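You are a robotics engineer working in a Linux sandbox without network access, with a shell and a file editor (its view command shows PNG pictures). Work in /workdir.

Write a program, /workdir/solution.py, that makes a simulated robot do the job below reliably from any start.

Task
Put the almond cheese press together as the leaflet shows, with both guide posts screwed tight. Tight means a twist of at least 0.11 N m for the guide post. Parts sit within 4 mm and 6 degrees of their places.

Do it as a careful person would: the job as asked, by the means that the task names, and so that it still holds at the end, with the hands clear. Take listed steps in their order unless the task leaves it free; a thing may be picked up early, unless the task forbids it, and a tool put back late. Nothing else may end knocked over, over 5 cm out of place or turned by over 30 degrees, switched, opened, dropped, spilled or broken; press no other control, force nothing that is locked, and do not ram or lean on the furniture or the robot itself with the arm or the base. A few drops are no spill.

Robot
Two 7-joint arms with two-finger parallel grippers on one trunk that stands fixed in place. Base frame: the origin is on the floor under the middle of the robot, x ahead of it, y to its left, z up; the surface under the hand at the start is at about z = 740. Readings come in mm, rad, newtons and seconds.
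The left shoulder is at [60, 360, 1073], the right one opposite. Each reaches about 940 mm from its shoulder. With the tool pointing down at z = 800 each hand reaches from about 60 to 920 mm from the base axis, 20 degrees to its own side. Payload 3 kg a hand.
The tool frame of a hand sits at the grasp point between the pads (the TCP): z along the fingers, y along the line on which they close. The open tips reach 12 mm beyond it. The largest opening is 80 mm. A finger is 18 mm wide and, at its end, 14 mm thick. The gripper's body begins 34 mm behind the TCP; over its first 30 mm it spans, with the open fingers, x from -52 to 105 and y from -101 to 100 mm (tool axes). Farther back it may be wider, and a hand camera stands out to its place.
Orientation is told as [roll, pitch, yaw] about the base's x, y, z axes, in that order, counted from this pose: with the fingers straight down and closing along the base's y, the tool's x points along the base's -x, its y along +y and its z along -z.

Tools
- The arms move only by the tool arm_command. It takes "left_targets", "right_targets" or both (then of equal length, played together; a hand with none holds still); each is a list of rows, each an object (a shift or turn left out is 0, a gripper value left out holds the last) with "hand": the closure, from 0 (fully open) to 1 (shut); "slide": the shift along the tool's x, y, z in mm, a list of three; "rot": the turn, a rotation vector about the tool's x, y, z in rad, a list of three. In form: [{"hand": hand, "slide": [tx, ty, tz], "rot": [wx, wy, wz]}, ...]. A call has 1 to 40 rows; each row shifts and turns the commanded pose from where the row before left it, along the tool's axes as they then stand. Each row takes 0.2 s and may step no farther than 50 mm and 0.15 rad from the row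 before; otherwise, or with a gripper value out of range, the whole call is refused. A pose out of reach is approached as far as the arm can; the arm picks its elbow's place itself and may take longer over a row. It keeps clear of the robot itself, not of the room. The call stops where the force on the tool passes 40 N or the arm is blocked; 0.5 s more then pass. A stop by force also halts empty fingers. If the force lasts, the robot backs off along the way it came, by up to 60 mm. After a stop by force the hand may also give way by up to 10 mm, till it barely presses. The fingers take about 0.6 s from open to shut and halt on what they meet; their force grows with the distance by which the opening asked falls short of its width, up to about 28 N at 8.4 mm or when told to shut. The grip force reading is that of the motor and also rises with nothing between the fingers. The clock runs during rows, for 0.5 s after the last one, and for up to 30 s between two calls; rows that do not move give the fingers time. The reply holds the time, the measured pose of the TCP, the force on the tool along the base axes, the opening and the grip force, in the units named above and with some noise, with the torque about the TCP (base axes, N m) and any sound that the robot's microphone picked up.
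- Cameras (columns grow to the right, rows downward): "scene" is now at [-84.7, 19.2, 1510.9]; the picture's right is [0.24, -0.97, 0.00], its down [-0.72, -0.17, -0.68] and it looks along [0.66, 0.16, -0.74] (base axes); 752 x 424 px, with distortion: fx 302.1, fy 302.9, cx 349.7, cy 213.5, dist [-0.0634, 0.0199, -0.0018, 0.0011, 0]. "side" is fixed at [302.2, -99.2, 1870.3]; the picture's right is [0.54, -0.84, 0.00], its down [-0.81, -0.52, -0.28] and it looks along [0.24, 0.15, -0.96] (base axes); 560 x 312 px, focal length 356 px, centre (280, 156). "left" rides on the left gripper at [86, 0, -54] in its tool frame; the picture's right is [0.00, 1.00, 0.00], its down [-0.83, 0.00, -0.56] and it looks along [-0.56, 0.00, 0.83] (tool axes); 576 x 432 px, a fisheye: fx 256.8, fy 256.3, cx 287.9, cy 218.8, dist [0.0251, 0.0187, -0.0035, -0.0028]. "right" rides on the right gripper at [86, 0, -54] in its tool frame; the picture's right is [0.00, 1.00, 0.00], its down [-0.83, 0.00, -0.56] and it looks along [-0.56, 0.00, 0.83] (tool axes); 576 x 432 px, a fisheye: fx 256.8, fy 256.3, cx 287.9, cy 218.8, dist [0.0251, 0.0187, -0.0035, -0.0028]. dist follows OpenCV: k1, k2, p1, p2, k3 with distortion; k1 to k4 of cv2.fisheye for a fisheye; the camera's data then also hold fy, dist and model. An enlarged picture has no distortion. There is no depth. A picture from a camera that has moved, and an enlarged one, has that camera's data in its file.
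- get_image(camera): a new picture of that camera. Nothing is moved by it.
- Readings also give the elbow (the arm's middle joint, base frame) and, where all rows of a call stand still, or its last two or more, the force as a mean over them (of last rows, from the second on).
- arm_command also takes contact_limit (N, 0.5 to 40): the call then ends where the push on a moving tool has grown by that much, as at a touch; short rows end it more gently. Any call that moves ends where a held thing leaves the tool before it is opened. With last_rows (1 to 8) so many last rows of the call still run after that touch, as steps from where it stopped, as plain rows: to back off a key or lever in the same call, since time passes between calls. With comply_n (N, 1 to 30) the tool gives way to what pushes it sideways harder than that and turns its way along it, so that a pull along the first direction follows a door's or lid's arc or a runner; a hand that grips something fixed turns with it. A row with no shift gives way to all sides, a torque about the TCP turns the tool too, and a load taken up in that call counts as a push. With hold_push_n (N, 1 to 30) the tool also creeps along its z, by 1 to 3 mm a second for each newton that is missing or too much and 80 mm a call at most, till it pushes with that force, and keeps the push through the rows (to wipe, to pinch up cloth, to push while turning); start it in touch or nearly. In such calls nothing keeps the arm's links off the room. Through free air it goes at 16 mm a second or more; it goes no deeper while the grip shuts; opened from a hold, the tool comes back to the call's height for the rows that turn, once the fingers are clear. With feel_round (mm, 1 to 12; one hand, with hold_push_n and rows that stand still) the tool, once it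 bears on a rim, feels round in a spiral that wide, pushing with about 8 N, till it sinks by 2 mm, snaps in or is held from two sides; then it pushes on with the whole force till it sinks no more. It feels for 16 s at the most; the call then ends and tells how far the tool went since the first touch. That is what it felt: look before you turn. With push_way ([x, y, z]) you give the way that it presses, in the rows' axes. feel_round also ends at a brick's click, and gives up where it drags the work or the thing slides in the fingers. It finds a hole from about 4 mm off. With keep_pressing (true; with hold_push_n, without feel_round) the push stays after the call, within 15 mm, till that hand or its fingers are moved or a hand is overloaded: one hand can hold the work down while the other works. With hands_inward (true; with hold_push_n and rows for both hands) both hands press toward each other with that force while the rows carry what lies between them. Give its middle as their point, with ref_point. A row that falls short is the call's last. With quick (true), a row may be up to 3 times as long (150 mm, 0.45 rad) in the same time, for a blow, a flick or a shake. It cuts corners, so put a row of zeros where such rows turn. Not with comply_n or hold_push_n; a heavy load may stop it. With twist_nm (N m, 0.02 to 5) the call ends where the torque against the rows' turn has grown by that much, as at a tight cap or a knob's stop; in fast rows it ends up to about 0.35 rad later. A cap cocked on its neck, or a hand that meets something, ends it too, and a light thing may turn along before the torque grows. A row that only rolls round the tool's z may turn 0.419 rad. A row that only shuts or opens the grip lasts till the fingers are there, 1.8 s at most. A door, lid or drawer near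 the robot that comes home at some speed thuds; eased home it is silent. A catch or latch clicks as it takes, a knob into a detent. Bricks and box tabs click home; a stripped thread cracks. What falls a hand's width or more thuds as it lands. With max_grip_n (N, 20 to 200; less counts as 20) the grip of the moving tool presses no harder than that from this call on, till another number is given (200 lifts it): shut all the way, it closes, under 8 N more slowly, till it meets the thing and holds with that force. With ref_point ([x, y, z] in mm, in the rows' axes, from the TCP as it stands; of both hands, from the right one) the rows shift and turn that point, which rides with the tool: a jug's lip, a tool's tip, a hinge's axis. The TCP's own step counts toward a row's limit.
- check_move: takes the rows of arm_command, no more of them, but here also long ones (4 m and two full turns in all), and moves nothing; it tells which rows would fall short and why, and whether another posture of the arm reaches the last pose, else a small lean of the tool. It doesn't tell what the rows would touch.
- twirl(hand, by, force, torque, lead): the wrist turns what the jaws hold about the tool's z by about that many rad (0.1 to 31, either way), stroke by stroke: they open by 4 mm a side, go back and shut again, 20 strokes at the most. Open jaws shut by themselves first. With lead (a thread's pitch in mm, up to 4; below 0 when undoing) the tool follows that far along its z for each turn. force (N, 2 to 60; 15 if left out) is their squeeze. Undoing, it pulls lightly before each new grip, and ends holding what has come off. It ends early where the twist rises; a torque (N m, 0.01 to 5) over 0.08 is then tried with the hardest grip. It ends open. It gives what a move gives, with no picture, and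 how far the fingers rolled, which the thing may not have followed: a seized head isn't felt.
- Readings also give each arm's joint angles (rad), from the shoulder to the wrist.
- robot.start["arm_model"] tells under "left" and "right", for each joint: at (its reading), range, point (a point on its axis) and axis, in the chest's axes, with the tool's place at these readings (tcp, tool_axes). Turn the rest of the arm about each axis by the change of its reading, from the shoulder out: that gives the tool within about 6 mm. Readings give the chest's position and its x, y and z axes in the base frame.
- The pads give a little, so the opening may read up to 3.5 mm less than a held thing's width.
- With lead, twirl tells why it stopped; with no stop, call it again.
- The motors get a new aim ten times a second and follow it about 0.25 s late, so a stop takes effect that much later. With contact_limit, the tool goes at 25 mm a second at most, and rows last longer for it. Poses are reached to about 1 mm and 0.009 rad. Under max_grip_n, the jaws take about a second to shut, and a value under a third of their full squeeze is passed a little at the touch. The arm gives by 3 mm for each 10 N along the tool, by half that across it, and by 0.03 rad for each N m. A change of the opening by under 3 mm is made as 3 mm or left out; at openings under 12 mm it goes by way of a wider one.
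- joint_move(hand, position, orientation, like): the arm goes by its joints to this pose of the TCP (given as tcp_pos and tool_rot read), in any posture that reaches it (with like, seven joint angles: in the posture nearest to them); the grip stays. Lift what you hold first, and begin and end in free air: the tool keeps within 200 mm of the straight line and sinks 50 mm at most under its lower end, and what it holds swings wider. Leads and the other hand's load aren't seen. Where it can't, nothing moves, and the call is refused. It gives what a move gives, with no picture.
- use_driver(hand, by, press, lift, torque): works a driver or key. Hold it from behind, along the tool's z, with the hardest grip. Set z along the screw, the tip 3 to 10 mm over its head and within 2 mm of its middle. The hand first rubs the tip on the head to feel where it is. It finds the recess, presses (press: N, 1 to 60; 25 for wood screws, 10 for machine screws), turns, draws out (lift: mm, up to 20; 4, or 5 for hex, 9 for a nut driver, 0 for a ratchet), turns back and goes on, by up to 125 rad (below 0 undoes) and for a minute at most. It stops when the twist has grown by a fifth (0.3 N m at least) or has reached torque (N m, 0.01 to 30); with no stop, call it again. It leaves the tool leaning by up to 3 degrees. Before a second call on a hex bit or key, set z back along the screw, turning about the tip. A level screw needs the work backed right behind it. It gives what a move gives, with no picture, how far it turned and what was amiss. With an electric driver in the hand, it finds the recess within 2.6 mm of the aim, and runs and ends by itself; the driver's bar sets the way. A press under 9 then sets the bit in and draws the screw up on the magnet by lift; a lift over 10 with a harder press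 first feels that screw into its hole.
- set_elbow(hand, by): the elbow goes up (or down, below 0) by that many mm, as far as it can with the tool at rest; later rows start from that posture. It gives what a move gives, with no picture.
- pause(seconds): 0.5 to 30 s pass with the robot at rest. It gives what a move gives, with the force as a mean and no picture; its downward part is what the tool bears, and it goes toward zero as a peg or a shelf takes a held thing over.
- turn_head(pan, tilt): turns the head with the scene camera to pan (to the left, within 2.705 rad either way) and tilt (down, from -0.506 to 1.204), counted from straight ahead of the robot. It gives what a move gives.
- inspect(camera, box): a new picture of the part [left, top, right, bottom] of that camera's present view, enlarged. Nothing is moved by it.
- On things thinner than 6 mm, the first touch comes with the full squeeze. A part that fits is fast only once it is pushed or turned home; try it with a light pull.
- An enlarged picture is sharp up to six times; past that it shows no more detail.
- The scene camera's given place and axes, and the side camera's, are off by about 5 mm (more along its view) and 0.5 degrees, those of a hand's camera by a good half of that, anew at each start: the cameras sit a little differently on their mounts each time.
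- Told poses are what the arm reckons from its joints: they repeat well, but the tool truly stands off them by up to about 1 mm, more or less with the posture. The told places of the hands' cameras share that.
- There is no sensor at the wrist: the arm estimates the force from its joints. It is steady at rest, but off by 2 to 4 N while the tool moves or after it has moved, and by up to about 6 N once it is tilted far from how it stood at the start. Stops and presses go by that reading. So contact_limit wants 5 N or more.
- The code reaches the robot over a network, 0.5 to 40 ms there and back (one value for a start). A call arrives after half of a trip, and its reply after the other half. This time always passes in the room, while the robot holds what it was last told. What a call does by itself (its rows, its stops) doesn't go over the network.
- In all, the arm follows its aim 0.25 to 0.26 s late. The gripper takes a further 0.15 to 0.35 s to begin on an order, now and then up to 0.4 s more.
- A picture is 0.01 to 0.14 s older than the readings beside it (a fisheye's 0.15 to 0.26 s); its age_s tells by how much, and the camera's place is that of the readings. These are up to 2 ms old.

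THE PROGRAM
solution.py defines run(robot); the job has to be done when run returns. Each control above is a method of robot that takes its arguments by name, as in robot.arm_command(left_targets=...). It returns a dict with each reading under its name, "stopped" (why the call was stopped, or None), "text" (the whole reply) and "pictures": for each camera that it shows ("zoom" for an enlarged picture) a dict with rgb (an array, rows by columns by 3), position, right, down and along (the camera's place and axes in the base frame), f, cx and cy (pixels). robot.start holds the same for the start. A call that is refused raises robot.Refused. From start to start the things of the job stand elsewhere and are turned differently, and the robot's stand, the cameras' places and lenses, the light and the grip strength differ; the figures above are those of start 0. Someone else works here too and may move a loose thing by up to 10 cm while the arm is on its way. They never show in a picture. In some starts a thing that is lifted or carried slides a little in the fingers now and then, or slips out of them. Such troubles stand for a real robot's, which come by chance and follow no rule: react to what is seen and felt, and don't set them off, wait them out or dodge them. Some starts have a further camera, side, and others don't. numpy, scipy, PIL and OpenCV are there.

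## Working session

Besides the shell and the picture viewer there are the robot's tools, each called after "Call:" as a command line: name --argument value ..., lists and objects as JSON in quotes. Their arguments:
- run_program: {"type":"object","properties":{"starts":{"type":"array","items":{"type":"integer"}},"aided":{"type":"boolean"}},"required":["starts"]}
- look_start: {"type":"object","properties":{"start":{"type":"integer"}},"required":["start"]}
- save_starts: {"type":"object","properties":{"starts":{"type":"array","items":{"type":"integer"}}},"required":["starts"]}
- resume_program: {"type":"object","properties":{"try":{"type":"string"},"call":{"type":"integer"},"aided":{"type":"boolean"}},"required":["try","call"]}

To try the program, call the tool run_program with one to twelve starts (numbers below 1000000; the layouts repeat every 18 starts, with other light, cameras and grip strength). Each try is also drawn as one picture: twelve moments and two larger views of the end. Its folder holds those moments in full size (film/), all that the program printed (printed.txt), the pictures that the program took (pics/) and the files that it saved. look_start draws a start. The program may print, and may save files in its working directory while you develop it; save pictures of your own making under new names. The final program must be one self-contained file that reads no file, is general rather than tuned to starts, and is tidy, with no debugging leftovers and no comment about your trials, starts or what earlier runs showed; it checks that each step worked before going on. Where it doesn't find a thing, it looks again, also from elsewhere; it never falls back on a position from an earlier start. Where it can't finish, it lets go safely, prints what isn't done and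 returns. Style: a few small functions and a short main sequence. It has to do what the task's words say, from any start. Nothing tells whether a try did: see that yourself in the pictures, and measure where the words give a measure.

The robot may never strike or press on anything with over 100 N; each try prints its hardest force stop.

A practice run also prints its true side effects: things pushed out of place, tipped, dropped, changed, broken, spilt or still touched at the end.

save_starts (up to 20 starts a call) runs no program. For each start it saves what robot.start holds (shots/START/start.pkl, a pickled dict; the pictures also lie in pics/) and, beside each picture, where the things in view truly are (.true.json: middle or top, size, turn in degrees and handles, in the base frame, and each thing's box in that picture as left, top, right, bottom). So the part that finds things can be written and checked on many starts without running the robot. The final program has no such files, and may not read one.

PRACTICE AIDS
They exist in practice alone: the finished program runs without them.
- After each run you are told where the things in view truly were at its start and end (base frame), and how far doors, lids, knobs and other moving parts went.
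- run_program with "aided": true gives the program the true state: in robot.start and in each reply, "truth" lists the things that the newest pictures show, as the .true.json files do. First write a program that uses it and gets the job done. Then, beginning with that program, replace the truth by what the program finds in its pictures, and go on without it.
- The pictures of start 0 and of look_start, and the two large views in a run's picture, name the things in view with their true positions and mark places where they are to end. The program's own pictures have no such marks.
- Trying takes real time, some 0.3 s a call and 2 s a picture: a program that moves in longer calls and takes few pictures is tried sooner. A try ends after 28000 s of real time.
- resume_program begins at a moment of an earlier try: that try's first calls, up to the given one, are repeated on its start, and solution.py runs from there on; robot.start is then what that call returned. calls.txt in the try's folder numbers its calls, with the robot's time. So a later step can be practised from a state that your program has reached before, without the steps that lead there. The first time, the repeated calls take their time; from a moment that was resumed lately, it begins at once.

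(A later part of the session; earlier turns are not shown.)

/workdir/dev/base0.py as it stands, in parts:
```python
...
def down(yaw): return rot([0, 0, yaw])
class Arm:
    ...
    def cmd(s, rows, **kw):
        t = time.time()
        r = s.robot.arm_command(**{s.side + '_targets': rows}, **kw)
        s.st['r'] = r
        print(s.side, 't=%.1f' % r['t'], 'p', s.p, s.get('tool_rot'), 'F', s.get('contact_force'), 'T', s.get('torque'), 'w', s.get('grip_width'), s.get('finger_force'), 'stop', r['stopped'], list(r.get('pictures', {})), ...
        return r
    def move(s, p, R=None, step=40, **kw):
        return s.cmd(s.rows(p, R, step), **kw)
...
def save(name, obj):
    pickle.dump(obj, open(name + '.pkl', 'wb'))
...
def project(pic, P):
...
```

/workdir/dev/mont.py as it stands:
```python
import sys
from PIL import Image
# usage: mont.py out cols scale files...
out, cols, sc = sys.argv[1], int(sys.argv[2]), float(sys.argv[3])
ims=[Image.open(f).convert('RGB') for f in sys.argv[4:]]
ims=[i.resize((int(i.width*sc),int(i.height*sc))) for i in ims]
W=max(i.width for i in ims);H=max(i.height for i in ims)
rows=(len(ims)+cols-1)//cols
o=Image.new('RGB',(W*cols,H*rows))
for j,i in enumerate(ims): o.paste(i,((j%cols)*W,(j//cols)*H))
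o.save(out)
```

```bash
cd /workdir; d=$(ls -d runs/* | tail -1); cut -c1-200 $d/log.txt | sed 's/right hand would fall short//; s/(1 is at the shoulder)//'; python3 dev/mont.py pics/m.png 2 1 $(ls $d/pics/*.png | tail -2)
```

```text
800 0 700 785 every row is in reach
800 0 708 793 every row is in reach
800 0 713 798 every row is in reach
800 0 717 802 every row is in reach
800 0 722 807 : row 2 (row 2: the arm is stretched; short by 3.0 mm and 0.0 rad; no clear posture reaches the last pose from here; it does with the tool turned by [0.454, -0
950 0 700 783 every row is in reach
950 0 708 791 every row is in reach
950 0 713 796 every row is in reach
950 0 717 800 every row is in reach
950 0 722 805 every row is in reach
760 0.7 700 868 every row is in reach
760 0.7 708 876 every row is in reach
760 0.7 713 882 every row is in reach
760 0.7 717 886 every row is in reach
760 0.7 722 891 : row 2 (row 2: the arm is stretched; short by 3.0 mm and 0.0 rad; no clear posture reaches the last pose from here)
805 0.7 700 881 every row is in reach
805 0.7 708 889 every row is in reach
805 0.7 713 894 every row is in reach
805 0.7 717 898 every row is in reach
805 0.7 722 903 every row is in reach
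770 -0.3 700 833 every row is in reach
770 -0.3 708 841 every row is in reach
770 -0.3 713 846 every row is in reach
770 -0.3 717 850 every row is in reach
770 -0.3 722 855 every row is in reach
-2.0 every row is in reach
-2.2 every row is in reach
-2.5 every row is in reach
3.5 every row is in reach
3.7 every row is in reach
4.0 every row is in reach
left t=4.8 p [ 251.5  650.6 1080.5] [0.0, 0.005, 0.595] F [0.7, -2.5, -1.1] T [0.3, -0.11, 0.09] w 79.9 0.2 stop None [] q [-0.501, -0.703, -0.435, 2.635, -0.3, 1.183, -0.129]
right t=8.2 p [ 249.7 -649.4 1080.6] [0.0, 0.003, -0.596] F [1.4, -0.6, -1.2] T [-0.05, 0.11, -0.09] w 79.9 0.1 stop None [] q [-0.38, -0.752, -0.539, 2.635, -0.384, 1.215, -0.054]
```

View /workdir/pics/m.png

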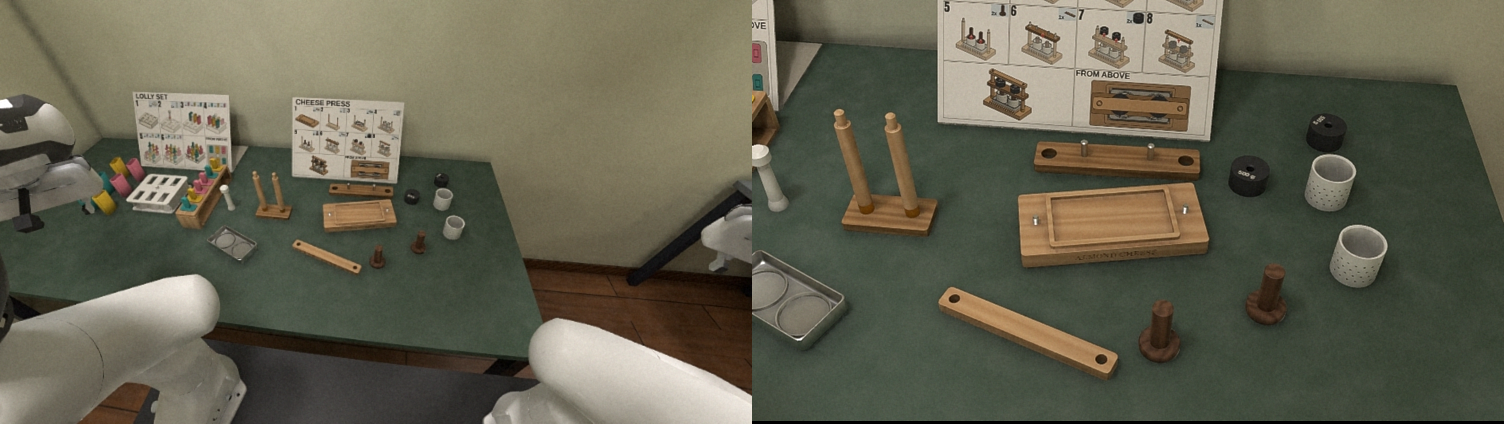

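```bash
cd /workdir/dev; cat > e4.py <<'EOF'
def run(robot):
    st = {'r': robot.start}
    L, R = Arm(robot, 'left', st), Arm(robot, 'right', st)
    L.move([330, 720, 1100], down(0.6)); R.move([330, -680, 1100], down(-0.6))
    robot.turn_head(pan=0.12, tilt=0.82)
    full = robot.get_image(camera='scene')['pictures']['scene']
    out = {'full': full}
    for name, ys in (('a', (-470, 180)), ('b', (0, 640))):
        P = np.array([[x, y, z] for x, z in ((300, 740), (980, 840)) for y in ys], float)
        u = project(full, P); lo, hi = u.min(0), u.max(0)
        out[name] = robot.inspect(camera='scene', box=[int(max(0, lo[0])), int(lo[1]), int(hi[0]), int(hi[1])])['pictures']['zoom']
    L.move([480, 300, 1100], down(0)); L.cmd([{}]); out['l'] = robot.get_image(camera='left')['pictures']['left']
    R.move([600, -150, 1100], down(0)); R.cmd([{}]); out['r'] = robot.get_image(camera='right')['pictures']['right']
    save('shots', out)
EOF
cat base0.py e4.py > ../solution.py
```

```text
(no output)
```

Call:
run_program --starts '[19,20,21,22,23,24,25,26,27,29,32,34]' --aided true

```text
start 19: the program ran to its end; ended at 16 s after 12 calls; force stops 0; side effects: none; picture: runs/007_start19/film.png
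truly, at the start (base frame, mm): press base middle [654.0, 126.0, 759.0], turned -85.0 degrees; drip tray middle [449.0, 379.0, 752.0], turned 0.0 degrees; cheese mould middle [438.0, -95.0, 767.0], turned 32.0 degrees; follower middle [926.0, -193.0, 777.0], turned -93.0 degrees; iron weight middle [490.0, 7.0, 755.0], turned 155.0 degrees; cheese mould middle [606.0, -78.0, 767.0], turned -162.0 degrees; follower middle [701.0, -225.0, 777.0], turned 148.0 degrees; iron weight middle [719.0, -67.0, 755.0], turned 102.0 degrees; pressing board middle [774.0, 147.0, 761.0], turned -90.0 degrees; tie bar middle [479.0, 175.0, 748.0], turned -59.0 degrees; guide post middle [685.0, 429.0, 838.0], turned -80.0 degrees; guide post middle [696.0, 366.0, 838.0], turned -80.0 degrees; peg block middle [690.0, 397.0, 754.0], turned -80.0 degrees; cheese press leaflet middle [920.0, 140.0, 873.0], turned -89.0 degrees; carrying knob middle [633.0, 580.0, 792.0], turned -90.0 degrees
truly, at the end (base frame, mm): press base middle [654.0, 126.0, 759.0], turned -85.0 degrees; drip tray middle [449.0, 379.0, 752.0], turned 0.0 degrees; cheese mould middle [438.0, -95.0, 767.0], turned 32.0 degrees; follower middle [926.0, -193.0, 777.0], turned -93.0 degrees; iron weight middle [490.0, 7.0, 755.0], turned 155.0 degrees; cheese mould middle [606.0, -78.0, 767.0], turned -162.0 degrees; follower middle [701.0, -225.0, 777.0], turned 148.0 degrees; iron weight middle [719.0, -67.0, 755.0], turned 102.0 degrees; pressing board middle [774.0, 147.0, 761.0], turned -90.0 degrees; tie bar middle [479.0, 175.0, 748.0], turned -59.0 degrees; guide post middle [685.0, 429.0, 838.0], turned -80.0 degrees; guide post middle [696.0, 366.0, 838.0], turned -80.0 degrees; peg block middle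 [690.0, 397.0, 754.0], turned -80.0 degrees; carrying knob middle [633.0, 580.0, 792.0], turned -90.0 degrees

start 20: the program ran to its end; ended at 17 s after 12 calls; force stops 0; side effects: none; picture: runs/007_start20/film.png
truly, at the start (base frame, mm): press base middle [696.0, 92.0, 759.0], turned -87.0 degrees; drip tray middle [613.0, 336.0, 752.0], turned 91.0 degrees; cheese mould middle [545.0, 104.0, 767.0], turned -144.0 degrees; follower middle [552.0, -264.0, 777.0], turned 117.0 degrees; iron weight middle [830.0, -104.0, 755.0], turned -99.0 degrees; cheese mould middle [722.0, -126.0, 767.0], turned -141.0 degrees; follower middle [606.0, -141.0, 777.0], turned -95.0 degrees; iron weight middle [763.0, -220.0, 755.0], turned -128.0 degrees; pressing board middle [831.0, 122.0, 761.0], turned -92.0 degrees; tie bar middle [475.0, -74.0, 748.0], turned 112.0 degrees; guide post middle [755.0, 355.0, 838.0], turned -58.0 degrees; guide post middle [789.0, 301.0, 838.0], turned -58.0 degrees; peg block middle [772.0, 328.0, 754.0], turned -58.0 degrees
truly, at the end (base frame, mm): press base middle [696.0, 92.0, 759.0], turned -87.0 degrees; drip tray middle [613.0, 336.0, 752.0], turned 91.0 degrees; cheese mould middle [545.0, 104.0, 767.0], turned -144.0 degrees; follower middle [552.0, -264.0, 777.0], turned 117.0 degrees; iron weight middle [830.0, -104.0, 755.0], turned -99.0 degrees; cheese mould middle [722.0, -126.0, 767.0], turned -141.0 degrees; follower middle [606.0, -141.0, 777.0], turned -95.0 degrees; iron weight middle [763.0, -220.0, 755.0], turned -128.0 degrees; pressing board middle [831.0, 122.0, 761.0], turned -92.0 degrees; tie bar middle [475.0, -74.0, 748.0], turned 112.0 degrees; guide post middle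 [755.0, 355.0, 838.0], turned -58.0 degrees; guide post middle [789.0, 301.0, 838.0], turned -58.0 degrees; carrying knob middle [683.0, 530.0, 792.0], turned -90.0 degrees

start 21: the program ran to its end; ended at 16 s after 12 calls; force stops 0; side effects: none; picture: runs/007_start21/film.png
truly, at the start (base frame, mm): press base middle [663.0, 57.0, 759.0], turned -87.0 degrees; drip tray middle [568.0, 300.0, 752.0], turned -10.0 degrees; cheese mould middle [437.0, -118.0, 767.0], turned -42.0 degrees; follower middle [460.0, 73.0, 777.0], turned -166.0 degrees; iron weight middle [554.0, -297.0, 755.0], turned -86.0 degrees; cheese mould middle [592.0, -162.0, 767.0], turned 83.0 degrees; follower middle [885.0, -248.0, 777.0], turned 155.0 degrees; iron weight middle [738.0, -182.0, 755.0], turned -160.0 degrees; pressing board middle [774.0, 55.0, 761.0], turned -87.0 degrees; tie bar middle [544.0, 18.0, 748.0], turned 90.0 degrees; guide post middle [750.0, 329.0, 838.0], turned -81.0 degrees; guide post middle [761.0, 266.0, 838.0], turned -81.0 degrees; carrying knob middle [633.0, 480.0, 792.0], turned -90.0 degrees; peg block middle [755.0, 297.0, 754.0], turned -81.0 degrees; pink stick lid middle [636.0, 580.0, 804.0], turned 0.0 degrees; yellow stick lid middle [593.0, 580.0, 804.0], turned 0.0 degrees
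truly, at the end (base frame, mm): press base middle [663.0, 57.0, 759.0], turned -87.0 degrees; drip tray middle [568.0, 300.0, 752.0], turned -10.0 degrees; cheese mould middle [437.0, -118.0, 767.0], turned -42.0 degrees; follower middle [460.0, 73.0, 777.0], turned -166.0 degrees; iron weight middle [554.0, -297.0, 755.0], turned -86.0 degrees; cheese mould middle [592.0, -162.0, 767.0], turned 83.0 degrees; follower middle [885.0, -248.0, 777.0], turned 155.0 degrees; iron weight middle [738.0, -182.0, 755.0], turned -160.0 degrees; pressing board middle [774.0, 55.0, 761.0], turned -87.0 degrees; tie bar middle [544.0, 18.0, 748.0], turned 90.0 degrees; guide post middle [750.0, 329.0, 838.0], turned -81.0 degrees; guide post middle [761.0, 266.0, 838.0], turned -81.0 degrees; carrying knob middle [633.0, 480.0, 792.0], turned -90.0 degrees; teal stick lid middle [550.0, 580.0, 804.0], turned 0.0 degrees; yellow stick lid middle [593.0, 580.0, 804.0], turned 0.0 degrees; pink stick lid middle [636.0, 580.0, 804.0], turned 0.0 degrees

start 22: the program ran to its end; ended at 19 s after 12 calls; force stops 0; side effects: none; picture: runs/007_start22/film.png
truly, at the start (base frame, mm): press base middle [665.0, 174.0, 759.0], turned -95.0 degrees; drip tray middle [474.0, 454.0, 752.0], turned -64.0 degrees; cheese mould middle [619.0, -160.0, 767.0], turned -107.0 degrees; follower middle [766.0, -208.0, 777.0], turned 34.0 degrees; iron weight middle [438.0, 6.0, 755.0], turned -90.0 degrees; cheese mould middle [617.0, -9.0, 767.0], turned 100.0 degrees; follower middle [520.0, -24.0, 777.0], turned -43.0 degrees; iron weight middle [764.0, -60.0, 755.0], turned 62.0 degrees; pressing board middle [773.0, 150.0, 761.0], turned -90.0 degrees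; tie bar middle [446.0, 147.0, 748.0], turned -17.0 degrees; guide post middle [696.0, 452.0, 838.0], turned -91.0 degrees; guide post middle [695.0, 388.0, 838.0], turned -91.0 degrees; peg block middle [696.0, 420.0, 754.0], turned -91.0 degrees; carrying knob middle [633.0, 580.0, 792.0], turned -90.0 degrees
truly, at the end (base frame, mm): press base middle [665.0, 174.0, 759.0], turned -95.0 degrees; drip tray middle [474.0, 454.0, 752.0], turned -64.0 degrees; cheese mould middle [619.0, -160.0, 767.0], turned -107.0 degrees; follower middle [766.0, -208.0, 777.0], turned 34.0 degrees; iron weight middle [438.0, 6.0, 755.0], turned -90.0 degrees; cheese mould middle [617.0, -9.0, 767.0], turned 100.0 degrees; follower middle [520.0, -24.0, 777.0], turned -43.0 degrees; iron weight middle [764.0, -60.0, 755.0], turned 62.0 degrees; pressing board middle [773.0, 150.0, 761.0], turned -90.0 degrees; tie bar middle [446.0, 147.0, 748.0], turned -17.0 degrees; guide post middle [696.0, 452.0, 838.0], turned -91.0 degrees; guide post middle [695.0, 388.0, 838.0], turned -91.0 degrees; peg block middle [696.0, 420.0, 754.0], turned -91.0 degrees; carrying knob middle [633.0, 580.0, 792.0], turned -90.0 degrees

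start 23: the program ran to its end; ended at 19 s after 12 calls; force stops 0; side effects: none; picture: runs/007_start23/film.png
truly, at the start (base frame, mm): press base middle [649.0, 36.0, 759.0], turned -88.0 degrees; drip tray middle [563.0, 334.0, 752.0], turned 104.0 degrees; cheese mould middle [419.0, -1.0, 767.0], turned -36.0 degrees; follower middle [425.0, -87.0, 777.0], turned -2.0 degrees; iron weight middle [618.0, -145.0, 755.0], turned 50.0 degrees; cheese mould middle [494.0, -197.0, 767.0], turned -31.0 degrees; follower middle [647.0, -358.0, 777.0], turned -137.0 degrees; iron weight middle [773.0, -248.0, 755.0], turned -49.0 degrees; pressing board middle [766.0, -16.0, 761.0], turned -89.0 degrees; tie bar middle [527.0, 46.0, 748.0], turned -93.0 degrees; guide post middle [765.0, 323.0, 838.0], turned -103.0 degrees; guide post middle [750.0, 261.0, 838.0], turned -103.0 degrees; peg block middle [758.0, 292.0, 754.0], turned -103.0 degrees
truly, at the end (base frame, mm): press base middle [649.0, 36.0, 759.0], turned -88.0 degrees; drip tray middle [563.0, 334.0, 752.0], turned 104.0 degrees; cheese mould middle [419.0, -1.0, 767.0], turned -36.0 degrees; follower middle [425.0, -87.0, 777.0], turned -2.0 degrees; iron weight middle [618.0, -145.0, 755.0], turned 50.0 degrees; cheese mould middle [494.0, -197.0, 767.0], turned -31.0 degrees; follower middle [647.0, -358.0, 777.0], turned -137.0 degrees; iron weight middle [773.0, -248.0, 755.0], turned -49.0 degrees; pressing board middle [766.0, -16.0, 761.0], turned -89.0 degrees; tie bar middle [527.0, 46.0, 748.0], turned -93.0 degrees; guide post middle [765.0, 323.0, 838.0], turned -103.0 degrees; guide post middle [750.0, 261.0, 838.0], turned -103.0 degrees; carrying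 knob middle [633.0, 480.0, 792.0], turned -90.0 degrees; teal stick lid middle [551.0, 580.0, 804.0], turned 0.0 degrees; yellow stick lid middle [593.0, 580.0, 804.0], turned 0.0 degrees; pink stick lid middle [636.0, 580.0, 804.0], turned 0.0 degrees

start 24: the program ran to its end; ended at 19 s after 12 calls; force stops 0; side effects: none; picture: runs/007_start24/film.png
truly, at the start (base frame, mm): press base middle [716.0, 55.0, 759.0], turned -89.0 degrees; drip tray middle [480.0, 116.0, 752.0], turned 91.0 degrees; cheese mould middle [679.0, -167.0, 767.0], turned -158.0 degrees; follower middle [899.0, -309.0, 777.0], turned 0.0 degrees; iron weight middle [801.0, -188.0, 755.0], turned -118.0 degrees; cheese mould middle [475.0, -114.0, 767.0], turned -1.0 degrees; follower middle [674.0, -348.0, 777.0], turned 6.0 degrees; iron weight middle [778.0, -314.0, 755.0], turned 120.0 degrees; pressing board middle [823.0, 50.0, 761.0], turned -90.0 degrees; tie bar middle [576.0, 72.0, 748.0], turned -97.0 degrees; guide post middle [743.0, 311.0, 838.0], turned -72.0 degrees; guide post middle [763.0, 250.0, 838.0], turned -72.0 degrees; peg block middle [753.0, 281.0, 754.0], turned -72.0 degrees; cheese press leaflet middle [972.0, 62.0, 873.0], turned -93.0 degrees
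truly, at the end (base frame, mm): press base middle [716.0, 55.0, 759.0], turned -89.0 degrees; drip tray middle [480.0, 116.0, 752.0], turned 91.0 degrees; cheese mould middle [679.0, -167.0, 767.0], turned -158.0 degrees; follower middle [899.0, -309.0, 777.0], turned 0.0 degrees; iron weight middle [801.0, -188.0, 755.0], turned -118.0 degrees; cheese mould middle [475.0, -114.0, 767.0], turned -1.0 degrees; follower middle [674.0, -348.0, 777.0], turned 6.0 degrees; iron weight middle [778.0, -314.0, 755.0], turned 120.0 degrees; pressing board middle [823.0, 50.0, 761.0], turned -90.0 degrees; tie bar middle [576.0, 72.0, 748.0], turned -97.0 degrees; guide post middle [743.0, 311.0, 838.0], turned -72.0 degrees; guide post middle [763.0, 250.0, 838.0], turned -72.0 degrees; carrying knob middle [683.0, 480.0, 792.0], turned -90.0 degrees; teal stick lid middle [601.0, 580.0, 804.0], turned 0.0 degrees; yellow stick lid middle [643.0, 580.0, 804.0], turned 0.0 degrees; peg block middle [753.0, 281.0, 754.0], turned -72.0 degrees

start 25: the program ran to its end; ended at 18 s after 12 calls; force stops 0; side effects: none; picture: runs/007_start25/film.png
truly, at the start (base frame, mm): press base middle [766.0, 173.0, 759.0], turned -90.0 degrees; drip tray middle [567.0, 251.0, 752.0], turned -9.0 degrees; cheese mould middle [767.0, -30.0, 767.0], turned -98.0 degrees; follower middle [910.0, -115.0, 777.0], turned -2.0 degrees; iron weight middle [807.0, -197.0, 755.0], turned -34.0 degrees; cheese mould middle [693.0, -120.0, 767.0], turned -21.0 degrees; follower middle [498.0, -196.0, 777.0], turned 104.0 degrees; iron weight middle [707.0, -233.0, 755.0], turned -1.0 degrees; pressing board middle [875.0, 188.0, 761.0], turned -91.0 degrees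; tie bar middle [572.0, 43.0, 748.0], turned 70.0 degrees; guide post middle [785.0, 429.0, 838.0], turned -101.0 degrees; guide post middle [772.0, 366.0, 838.0], turned -101.0 degrees; peg block middle [778.0, 398.0, 754.0], turned -101.0 degrees; carrying knob middle [733.0, 580.0, 792.0], turned -90.0 degrees
truly, at the end (base frame, mm): press base middle [766.0, 173.0, 759.0], turned -90.0 degrees; drip tray middle [567.0, 251.0, 752.0], turned -9.0 degrees; cheese mould middle [767.0, -30.0, 767.0], turned -98.0 degrees; follower middle [910.0, -115.0, 777.0], turned -2.0 degrees; iron weight middle [807.0, -197.0, 755.0], turned -34.0 degrees; cheese mould middle [693.0, -120.0, 767.0], turned -21.0 degrees; follower middle [498.0, -196.0, 777.0], turned 104.0 degrees; iron weight middle [707.0, -233.0, 755.0], turned -1.0 degrees; pressing board middle [875.0, 188.0, 761.0], turned -91.0 degrees; tie bar middle [572.0, 43.0, 748.0], turned 70.0 degrees; guide post middle [785.0, 429.0, 838.0], turned -101.0 degrees; guide post middle [772.0, 366.0, 838.0], turned -101.0 degrees

start 26: the program ran to its end; ended at 18 s after 12 calls; force stops 0; side effects: none; picture: runs/007_start26/film.png
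truly, at the start (base frame, mm): press base middle [661.0, 38.0, 759.0], turned -90.0 degrees; drip tray middle [510.0, 358.0, 752.0], turned 31.0 degrees; cheese mould middle [529.0, -153.0, 767.0], turned -43.0 degrees; follower middle [802.0, -227.0, 777.0], turned -75.0 degrees; iron weight middle [648.0, -218.0, 755.0], turned 64.0 degrees; cheese mould middle [557.0, -285.0, 767.0], turned 0.0 degrees; follower middle [887.0, -310.0, 777.0], turned 17.0 degrees; iron weight middle [670.0, -309.0, 755.0], turned -105.0 degrees; pressing board middle [765.0, 60.0, 761.0], turned -88.0 degrees; tie bar middle [442.0, 125.0, 748.0], turned 8.0 degrees; guide post middle [744.0, 299.0, 838.0], turned -128.0 degrees; guide post middle [704.0, 249.0, 838.0], turned -128.0 degrees; peg block middle [724.0, 274.0, 754.0], turned -128.0 degrees; carrying knob middle [633.0, 480.0, 792.0], turned -90.0 degrees; cheese press leaflet middle [930.0, 83.0, 873.0], turned -89.0 degrees; pink stick lid middle [636.0, 580.0, 804.0], turned 0.0 degrees
truly, at the end (base frame, mm): press base middle [661.0, 38.0, 759.0], turned -90.0 degrees; drip tray middle [510.0, 358.0, 752.0], turned 31.0 degrees; cheese mould middle [529.0, -153.0, 767.0], turned -43.0 degrees; follower middle [802.0, -227.0, 777.0], turned -75.0 degrees; iron weight middle [648.0, -218.0, 755.0], turned 64.0 degrees; cheese mould middle [557.0, -285.0, 767.0], turned 0.0 degrees; follower middle [887.0, -310.0, 777.0], turned 17.0 degrees; iron weight middle [670.0, -309.0, 755.0], turned -105.0 degrees; pressing board middle [765.0, 60.0, 761.0], turned -88.0 degrees; tie bar middle [442.0, 125.0, 748.0], turned 8.0 degrees; guide post middle [744.0, 299.0, 838.0], turned -128.0 degrees; guide post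 middle [704.0, 249.0, 838.0], turned -128.0 degrees; carrying knob middle [633.0, 480.0, 792.0], turned -90.0 degrees; teal stick lid middle [550.0, 580.0, 804.0], turned 0.0 degrees; yellow stick lid middle [593.0, 580.0, 804.0], turned 0.0 degrees; pink stick lid middle [636.0, 580.0, 804.0], turned 0.0 degrees

start 27: the program ran to its end; ended at 18 s after 12 calls; force stops 0; side effects: none; picture: runs/007_start27/film.png
truly, at the start (base frame, mm): press base middle [647.0, 180.0, 759.0], turned -90.0 degrees; drip tray middle [632.0, 434.0, 752.0], turned -84.0 degrees; cheese mould middle [722.0, -37.0, 767.0], turned 175.0 degrees; follower middle [450.0, 255.0, 777.0], turned 37.0 degrees; iron weight middle [617.0, -20.0, 755.0], turned 153.0 degrees; cheese mould middle [798.0, -153.0, 767.0], turned 151.0 degrees; follower middle [662.0, -119.0, 777.0], turned 68.0 degrees; iron weight middle [442.0, 76.0, 755.0], turned -15.0 degrees; pressing board middle [791.0, 217.0, 761.0], turned -88.0 degrees; tie bar middle [550.0, 208.0, 748.0], turned -93.0 degrees; guide post middle [745.0, 465.0, 838.0], turned -89.0 degrees; guide post middle [746.0, 401.0, 838.0], turned -89.0 degrees; peg block middle [746.0, 433.0, 754.0], turned -89.0 degrees; carrying knob middle [633.0, 630.0, 792.0], turned -90.0 degrees
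truly, at the end (base frame, mm): press base middle [647.0, 180.0, 759.0], turned -90.0 degrees; drip tray middle [632.0, 434.0, 752.0], turned -84.0 degrees; cheese mould middle [722.0, -37.0, 767.0], turned 175.0 degrees; follower middle [450.0, 255.0, 777.0], turned 37.0 degrees; iron weight middle [617.0, -20.0, 755.0], turned 153.0 degrees; cheese mould middle [798.0, -153.0, 767.0], turned 151.0 degrees; follower middle [662.0, -119.0, 777.0], turned 68.0 degrees; iron weight middle [442.0, 76.0, 755.0], turned -15.0 degrees; pressing board middle [791.0, 217.0, 761.0], turned -88.0 degrees; tie bar middle [550.0, 208.0, 748.0], turned -93.0 degrees; guide post middle [745.0, 465.0, 838.0], turned -89.0 degrees; guide post middle [746.0, 401.0, 838.0], turned -89.0 degrees

start 29: the program ran to its end; ended at 17 s after 12 calls; force stops 0; side effects: none; picture: runs/007_start29/film.png
truly, at the start (base frame, mm): press base middle [709.0, 90.0, 759.0], turned -87.0 degrees; drip tray middle [541.0, 311.0, 752.0], turned 148.0 degrees; cheese mould middle [750.0, -302.0, 767.0], turned -87.0 degrees; follower middle [582.0, -131.0, 777.0], turned -86.0 degrees; iron weight middle [769.0, -105.0, 755.0], turned -85.0 degrees; cheese mould middle [546.0, -302.0, 767.0], turned -6.0 degrees; follower middle [459.0, 84.0, 777.0], turned -147.0 degrees; iron weight middle [832.0, -193.0, 755.0], turned -160.0 degrees; pressing board middle [832.0, 101.0, 761.0], turned -96.0 degrees; tie bar middle [588.0, 78.0, 748.0], turned -91.0 degrees; guide post middle [784.0, 356.0, 838.0], turned -61.0 degrees; guide post middle [815.0, 300.0, 838.0], turned -61.0 degrees
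truly, at the end (base frame, mm): press base middle [709.0, 90.0, 759.0], turned -87.0 degrees; drip tray middle [541.0, 311.0, 752.0], turned 148.0 degrees; cheese mould middle [750.0, -302.0, 767.0], turned -87.0 degrees; follower middle [582.0, -131.0, 777.0], turned -86.0 degrees; iron weight middle [769.0, -105.0, 755.0], turned -85.0 degrees; cheese mould middle [546.0, -302.0, 767.0], turned -6.0 degrees; follower middle [459.0, 84.0, 777.0], turned -147.0 degrees; iron weight middle [832.0, -193.0, 755.0], turned -160.0 degrees; pressing board middle [832.0, 101.0, 761.0], turned -96.0 degrees; tie bar middle [588.0, 78.0, 748.0], turned -91.0 degrees; guide post middle [784.0, 356.0, 838.0], turned -61.0 degrees; guide post middle [815.0, 300.0, 838.0], turned -61.0 degrees; carrying knob middle [683.0, 530.0, 792.0], turned -90.0 degrees; teal stick lid middle [600.0, 630.0, 804.0], turned 0.0 degrees

start 32: the program ran to its end; ended at 16 s after 12 calls; force stops 0; side effects: none; picture: runs/007_start32/film.png
truly, at the start (base frame, mm): press base middle [703.0, 168.0, 759.0], turned -91.0 degrees; drip tray middle [570.0, 399.0, 752.0], turned 101.0 degrees; cheese mould middle [532.0, 11.0, 767.0], turned -30.0 degrees; follower middle [432.0, -2.0, 777.0], turned 106.0 degrees; iron weight middle [785.0, -162.0, 755.0], turned 98.0 degrees; cheese mould middle [662.0, -95.0, 767.0], turned -62.0 degrees; follower middle [600.0, -238.0, 777.0], turned 14.0 degrees; iron weight middle [911.0, -209.0, 755.0], turned -125.0 degrees; pressing board middle [826.0, 90.0, 761.0], turned -95.0 degrees; tie bar middle [499.0, 201.0, 748.0], turned -31.0 degrees; guide post middle [799.0, 442.0, 838.0], turned -65.0 degrees; guide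 post middle [826.0, 384.0, 838.0], turned -65.0 degrees
truly, at the end (base frame, mm): press base middle [703.0, 168.0, 759.0], turned -91.0 degrees; drip tray middle [570.0, 399.0, 752.0], turned 101.0 degrees; cheese mould middle [532.0, 11.0, 767.0], turned -30.0 degrees; follower middle [432.0, -2.0, 777.0], turned 106.0 degrees; iron weight middle [785.0, -162.0, 755.0], turned 98.0 degrees; cheese mould middle [662.0, -95.0, 767.0], turned -62.0 degrees; follower middle [600.0, -238.0, 777.0], turned 14.0 degrees; iron weight middle [911.0, -209.0, 755.0], turned -125.0 degrees; pressing board middle [826.0, 90.0, 761.0], turned -95.0 degrees; tie bar middle [499.0, 201.0, 748.0], turned -31.0 degrees; guide post middle [799.0, 442.0, 838.0], turned -65.0 degrees; guide post middle [826.0, 384.0, 838.0], turned -65.0 degrees

start 34: the program ran to its end; ended at 18 s after 12 calls; force stops 0; side effects: none; picture: runs/007_start34/film.png
truly, at the start (base frame, mm): press base middle [658.0, 206.0, 759.0], turned -94.0 degrees; drip tray middle [408.0, 390.0, 752.0], turned -98.0 degrees; cheese mould middle [645.0, 11.0, 767.0], turned -53.0 degrees; follower middle [394.0, 76.0, 777.0], turned 148.0 degrees; iron weight middle [582.0, -226.0, 755.0], turned -26.0 degrees; cheese mould middle [869.0, -181.0, 767.0], turned 90.0 degrees; follower middle [827.0, -55.0, 777.0], turned 171.0 degrees; iron weight middle [694.0, -86.0, 755.0], turned -60.0 degrees; pressing board middle [789.0, 224.0, 761.0], turned -91.0 degrees; tie bar middle [421.0, 182.0, 748.0], turned 8.0 degrees; guide post middle [667.0, 500.0, 838.0], turned -115.0 degrees; guide post middle [640.0, 443.0, 838.0], turned -115.0 degrees; peg block middle [654.0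, 472.0, 754.0], turned -115.0 degrees; carrying knob middle [633.0, 630.0, 792.0], turned -90.0 degrees; cheese press leaflet middle [931.0, 228.0, 873.0], turned -90.0 degrees; teal stick lid middle [551.0, 730.0, 804.0], turned 0.0 degrees
truly, at the end (base frame, mm): press base middle [658.0, 206.0, 759.0], turned -94.0 degrees; drip tray middle [408.0, 390.0, 752.0], turned -98.0 degrees; cheese mould middle [645.0, 11.0, 767.0], turned -53.0 degrees; follower middle [394.0, 76.0, 777.0], turned 148.0 degrees; iron weight middle [582.0, -226.0, 755.0], turned -26.0 degrees; cheese mould middle [869.0, -181.0, 767.0], turned 90.0 degrees; follower middle [827.0, -55.0, 777.0], turned 171.0 degrees; iron weight middle [694.0, -86.0, 755.0], turned -60.0 degrees; pressing board middle [789.0, 224.0, 761.0], turned -91.0 degrees; tie bar middle [421.0, 182.0, 748.0], turned 8.0 degrees; guide post middle [667.0, 500.0, 838.0], turned -115.0 degrees; guide post middle [640.0, 443.0, 838.0], turned -115.0 degrees; peg block middle [654.0, 472.0, 754.0], turned -115.0 degrees
```

```bash
cd /workdir; ls runs
```

```text
002_start0
003_start0
004_start0
005_start0
006_start0
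007_start19
007_start20
007_start21
007_start22
007_start23
007_start24
007_start25
007_start26
007_start27
007_start29
007_start32
007_start34
```

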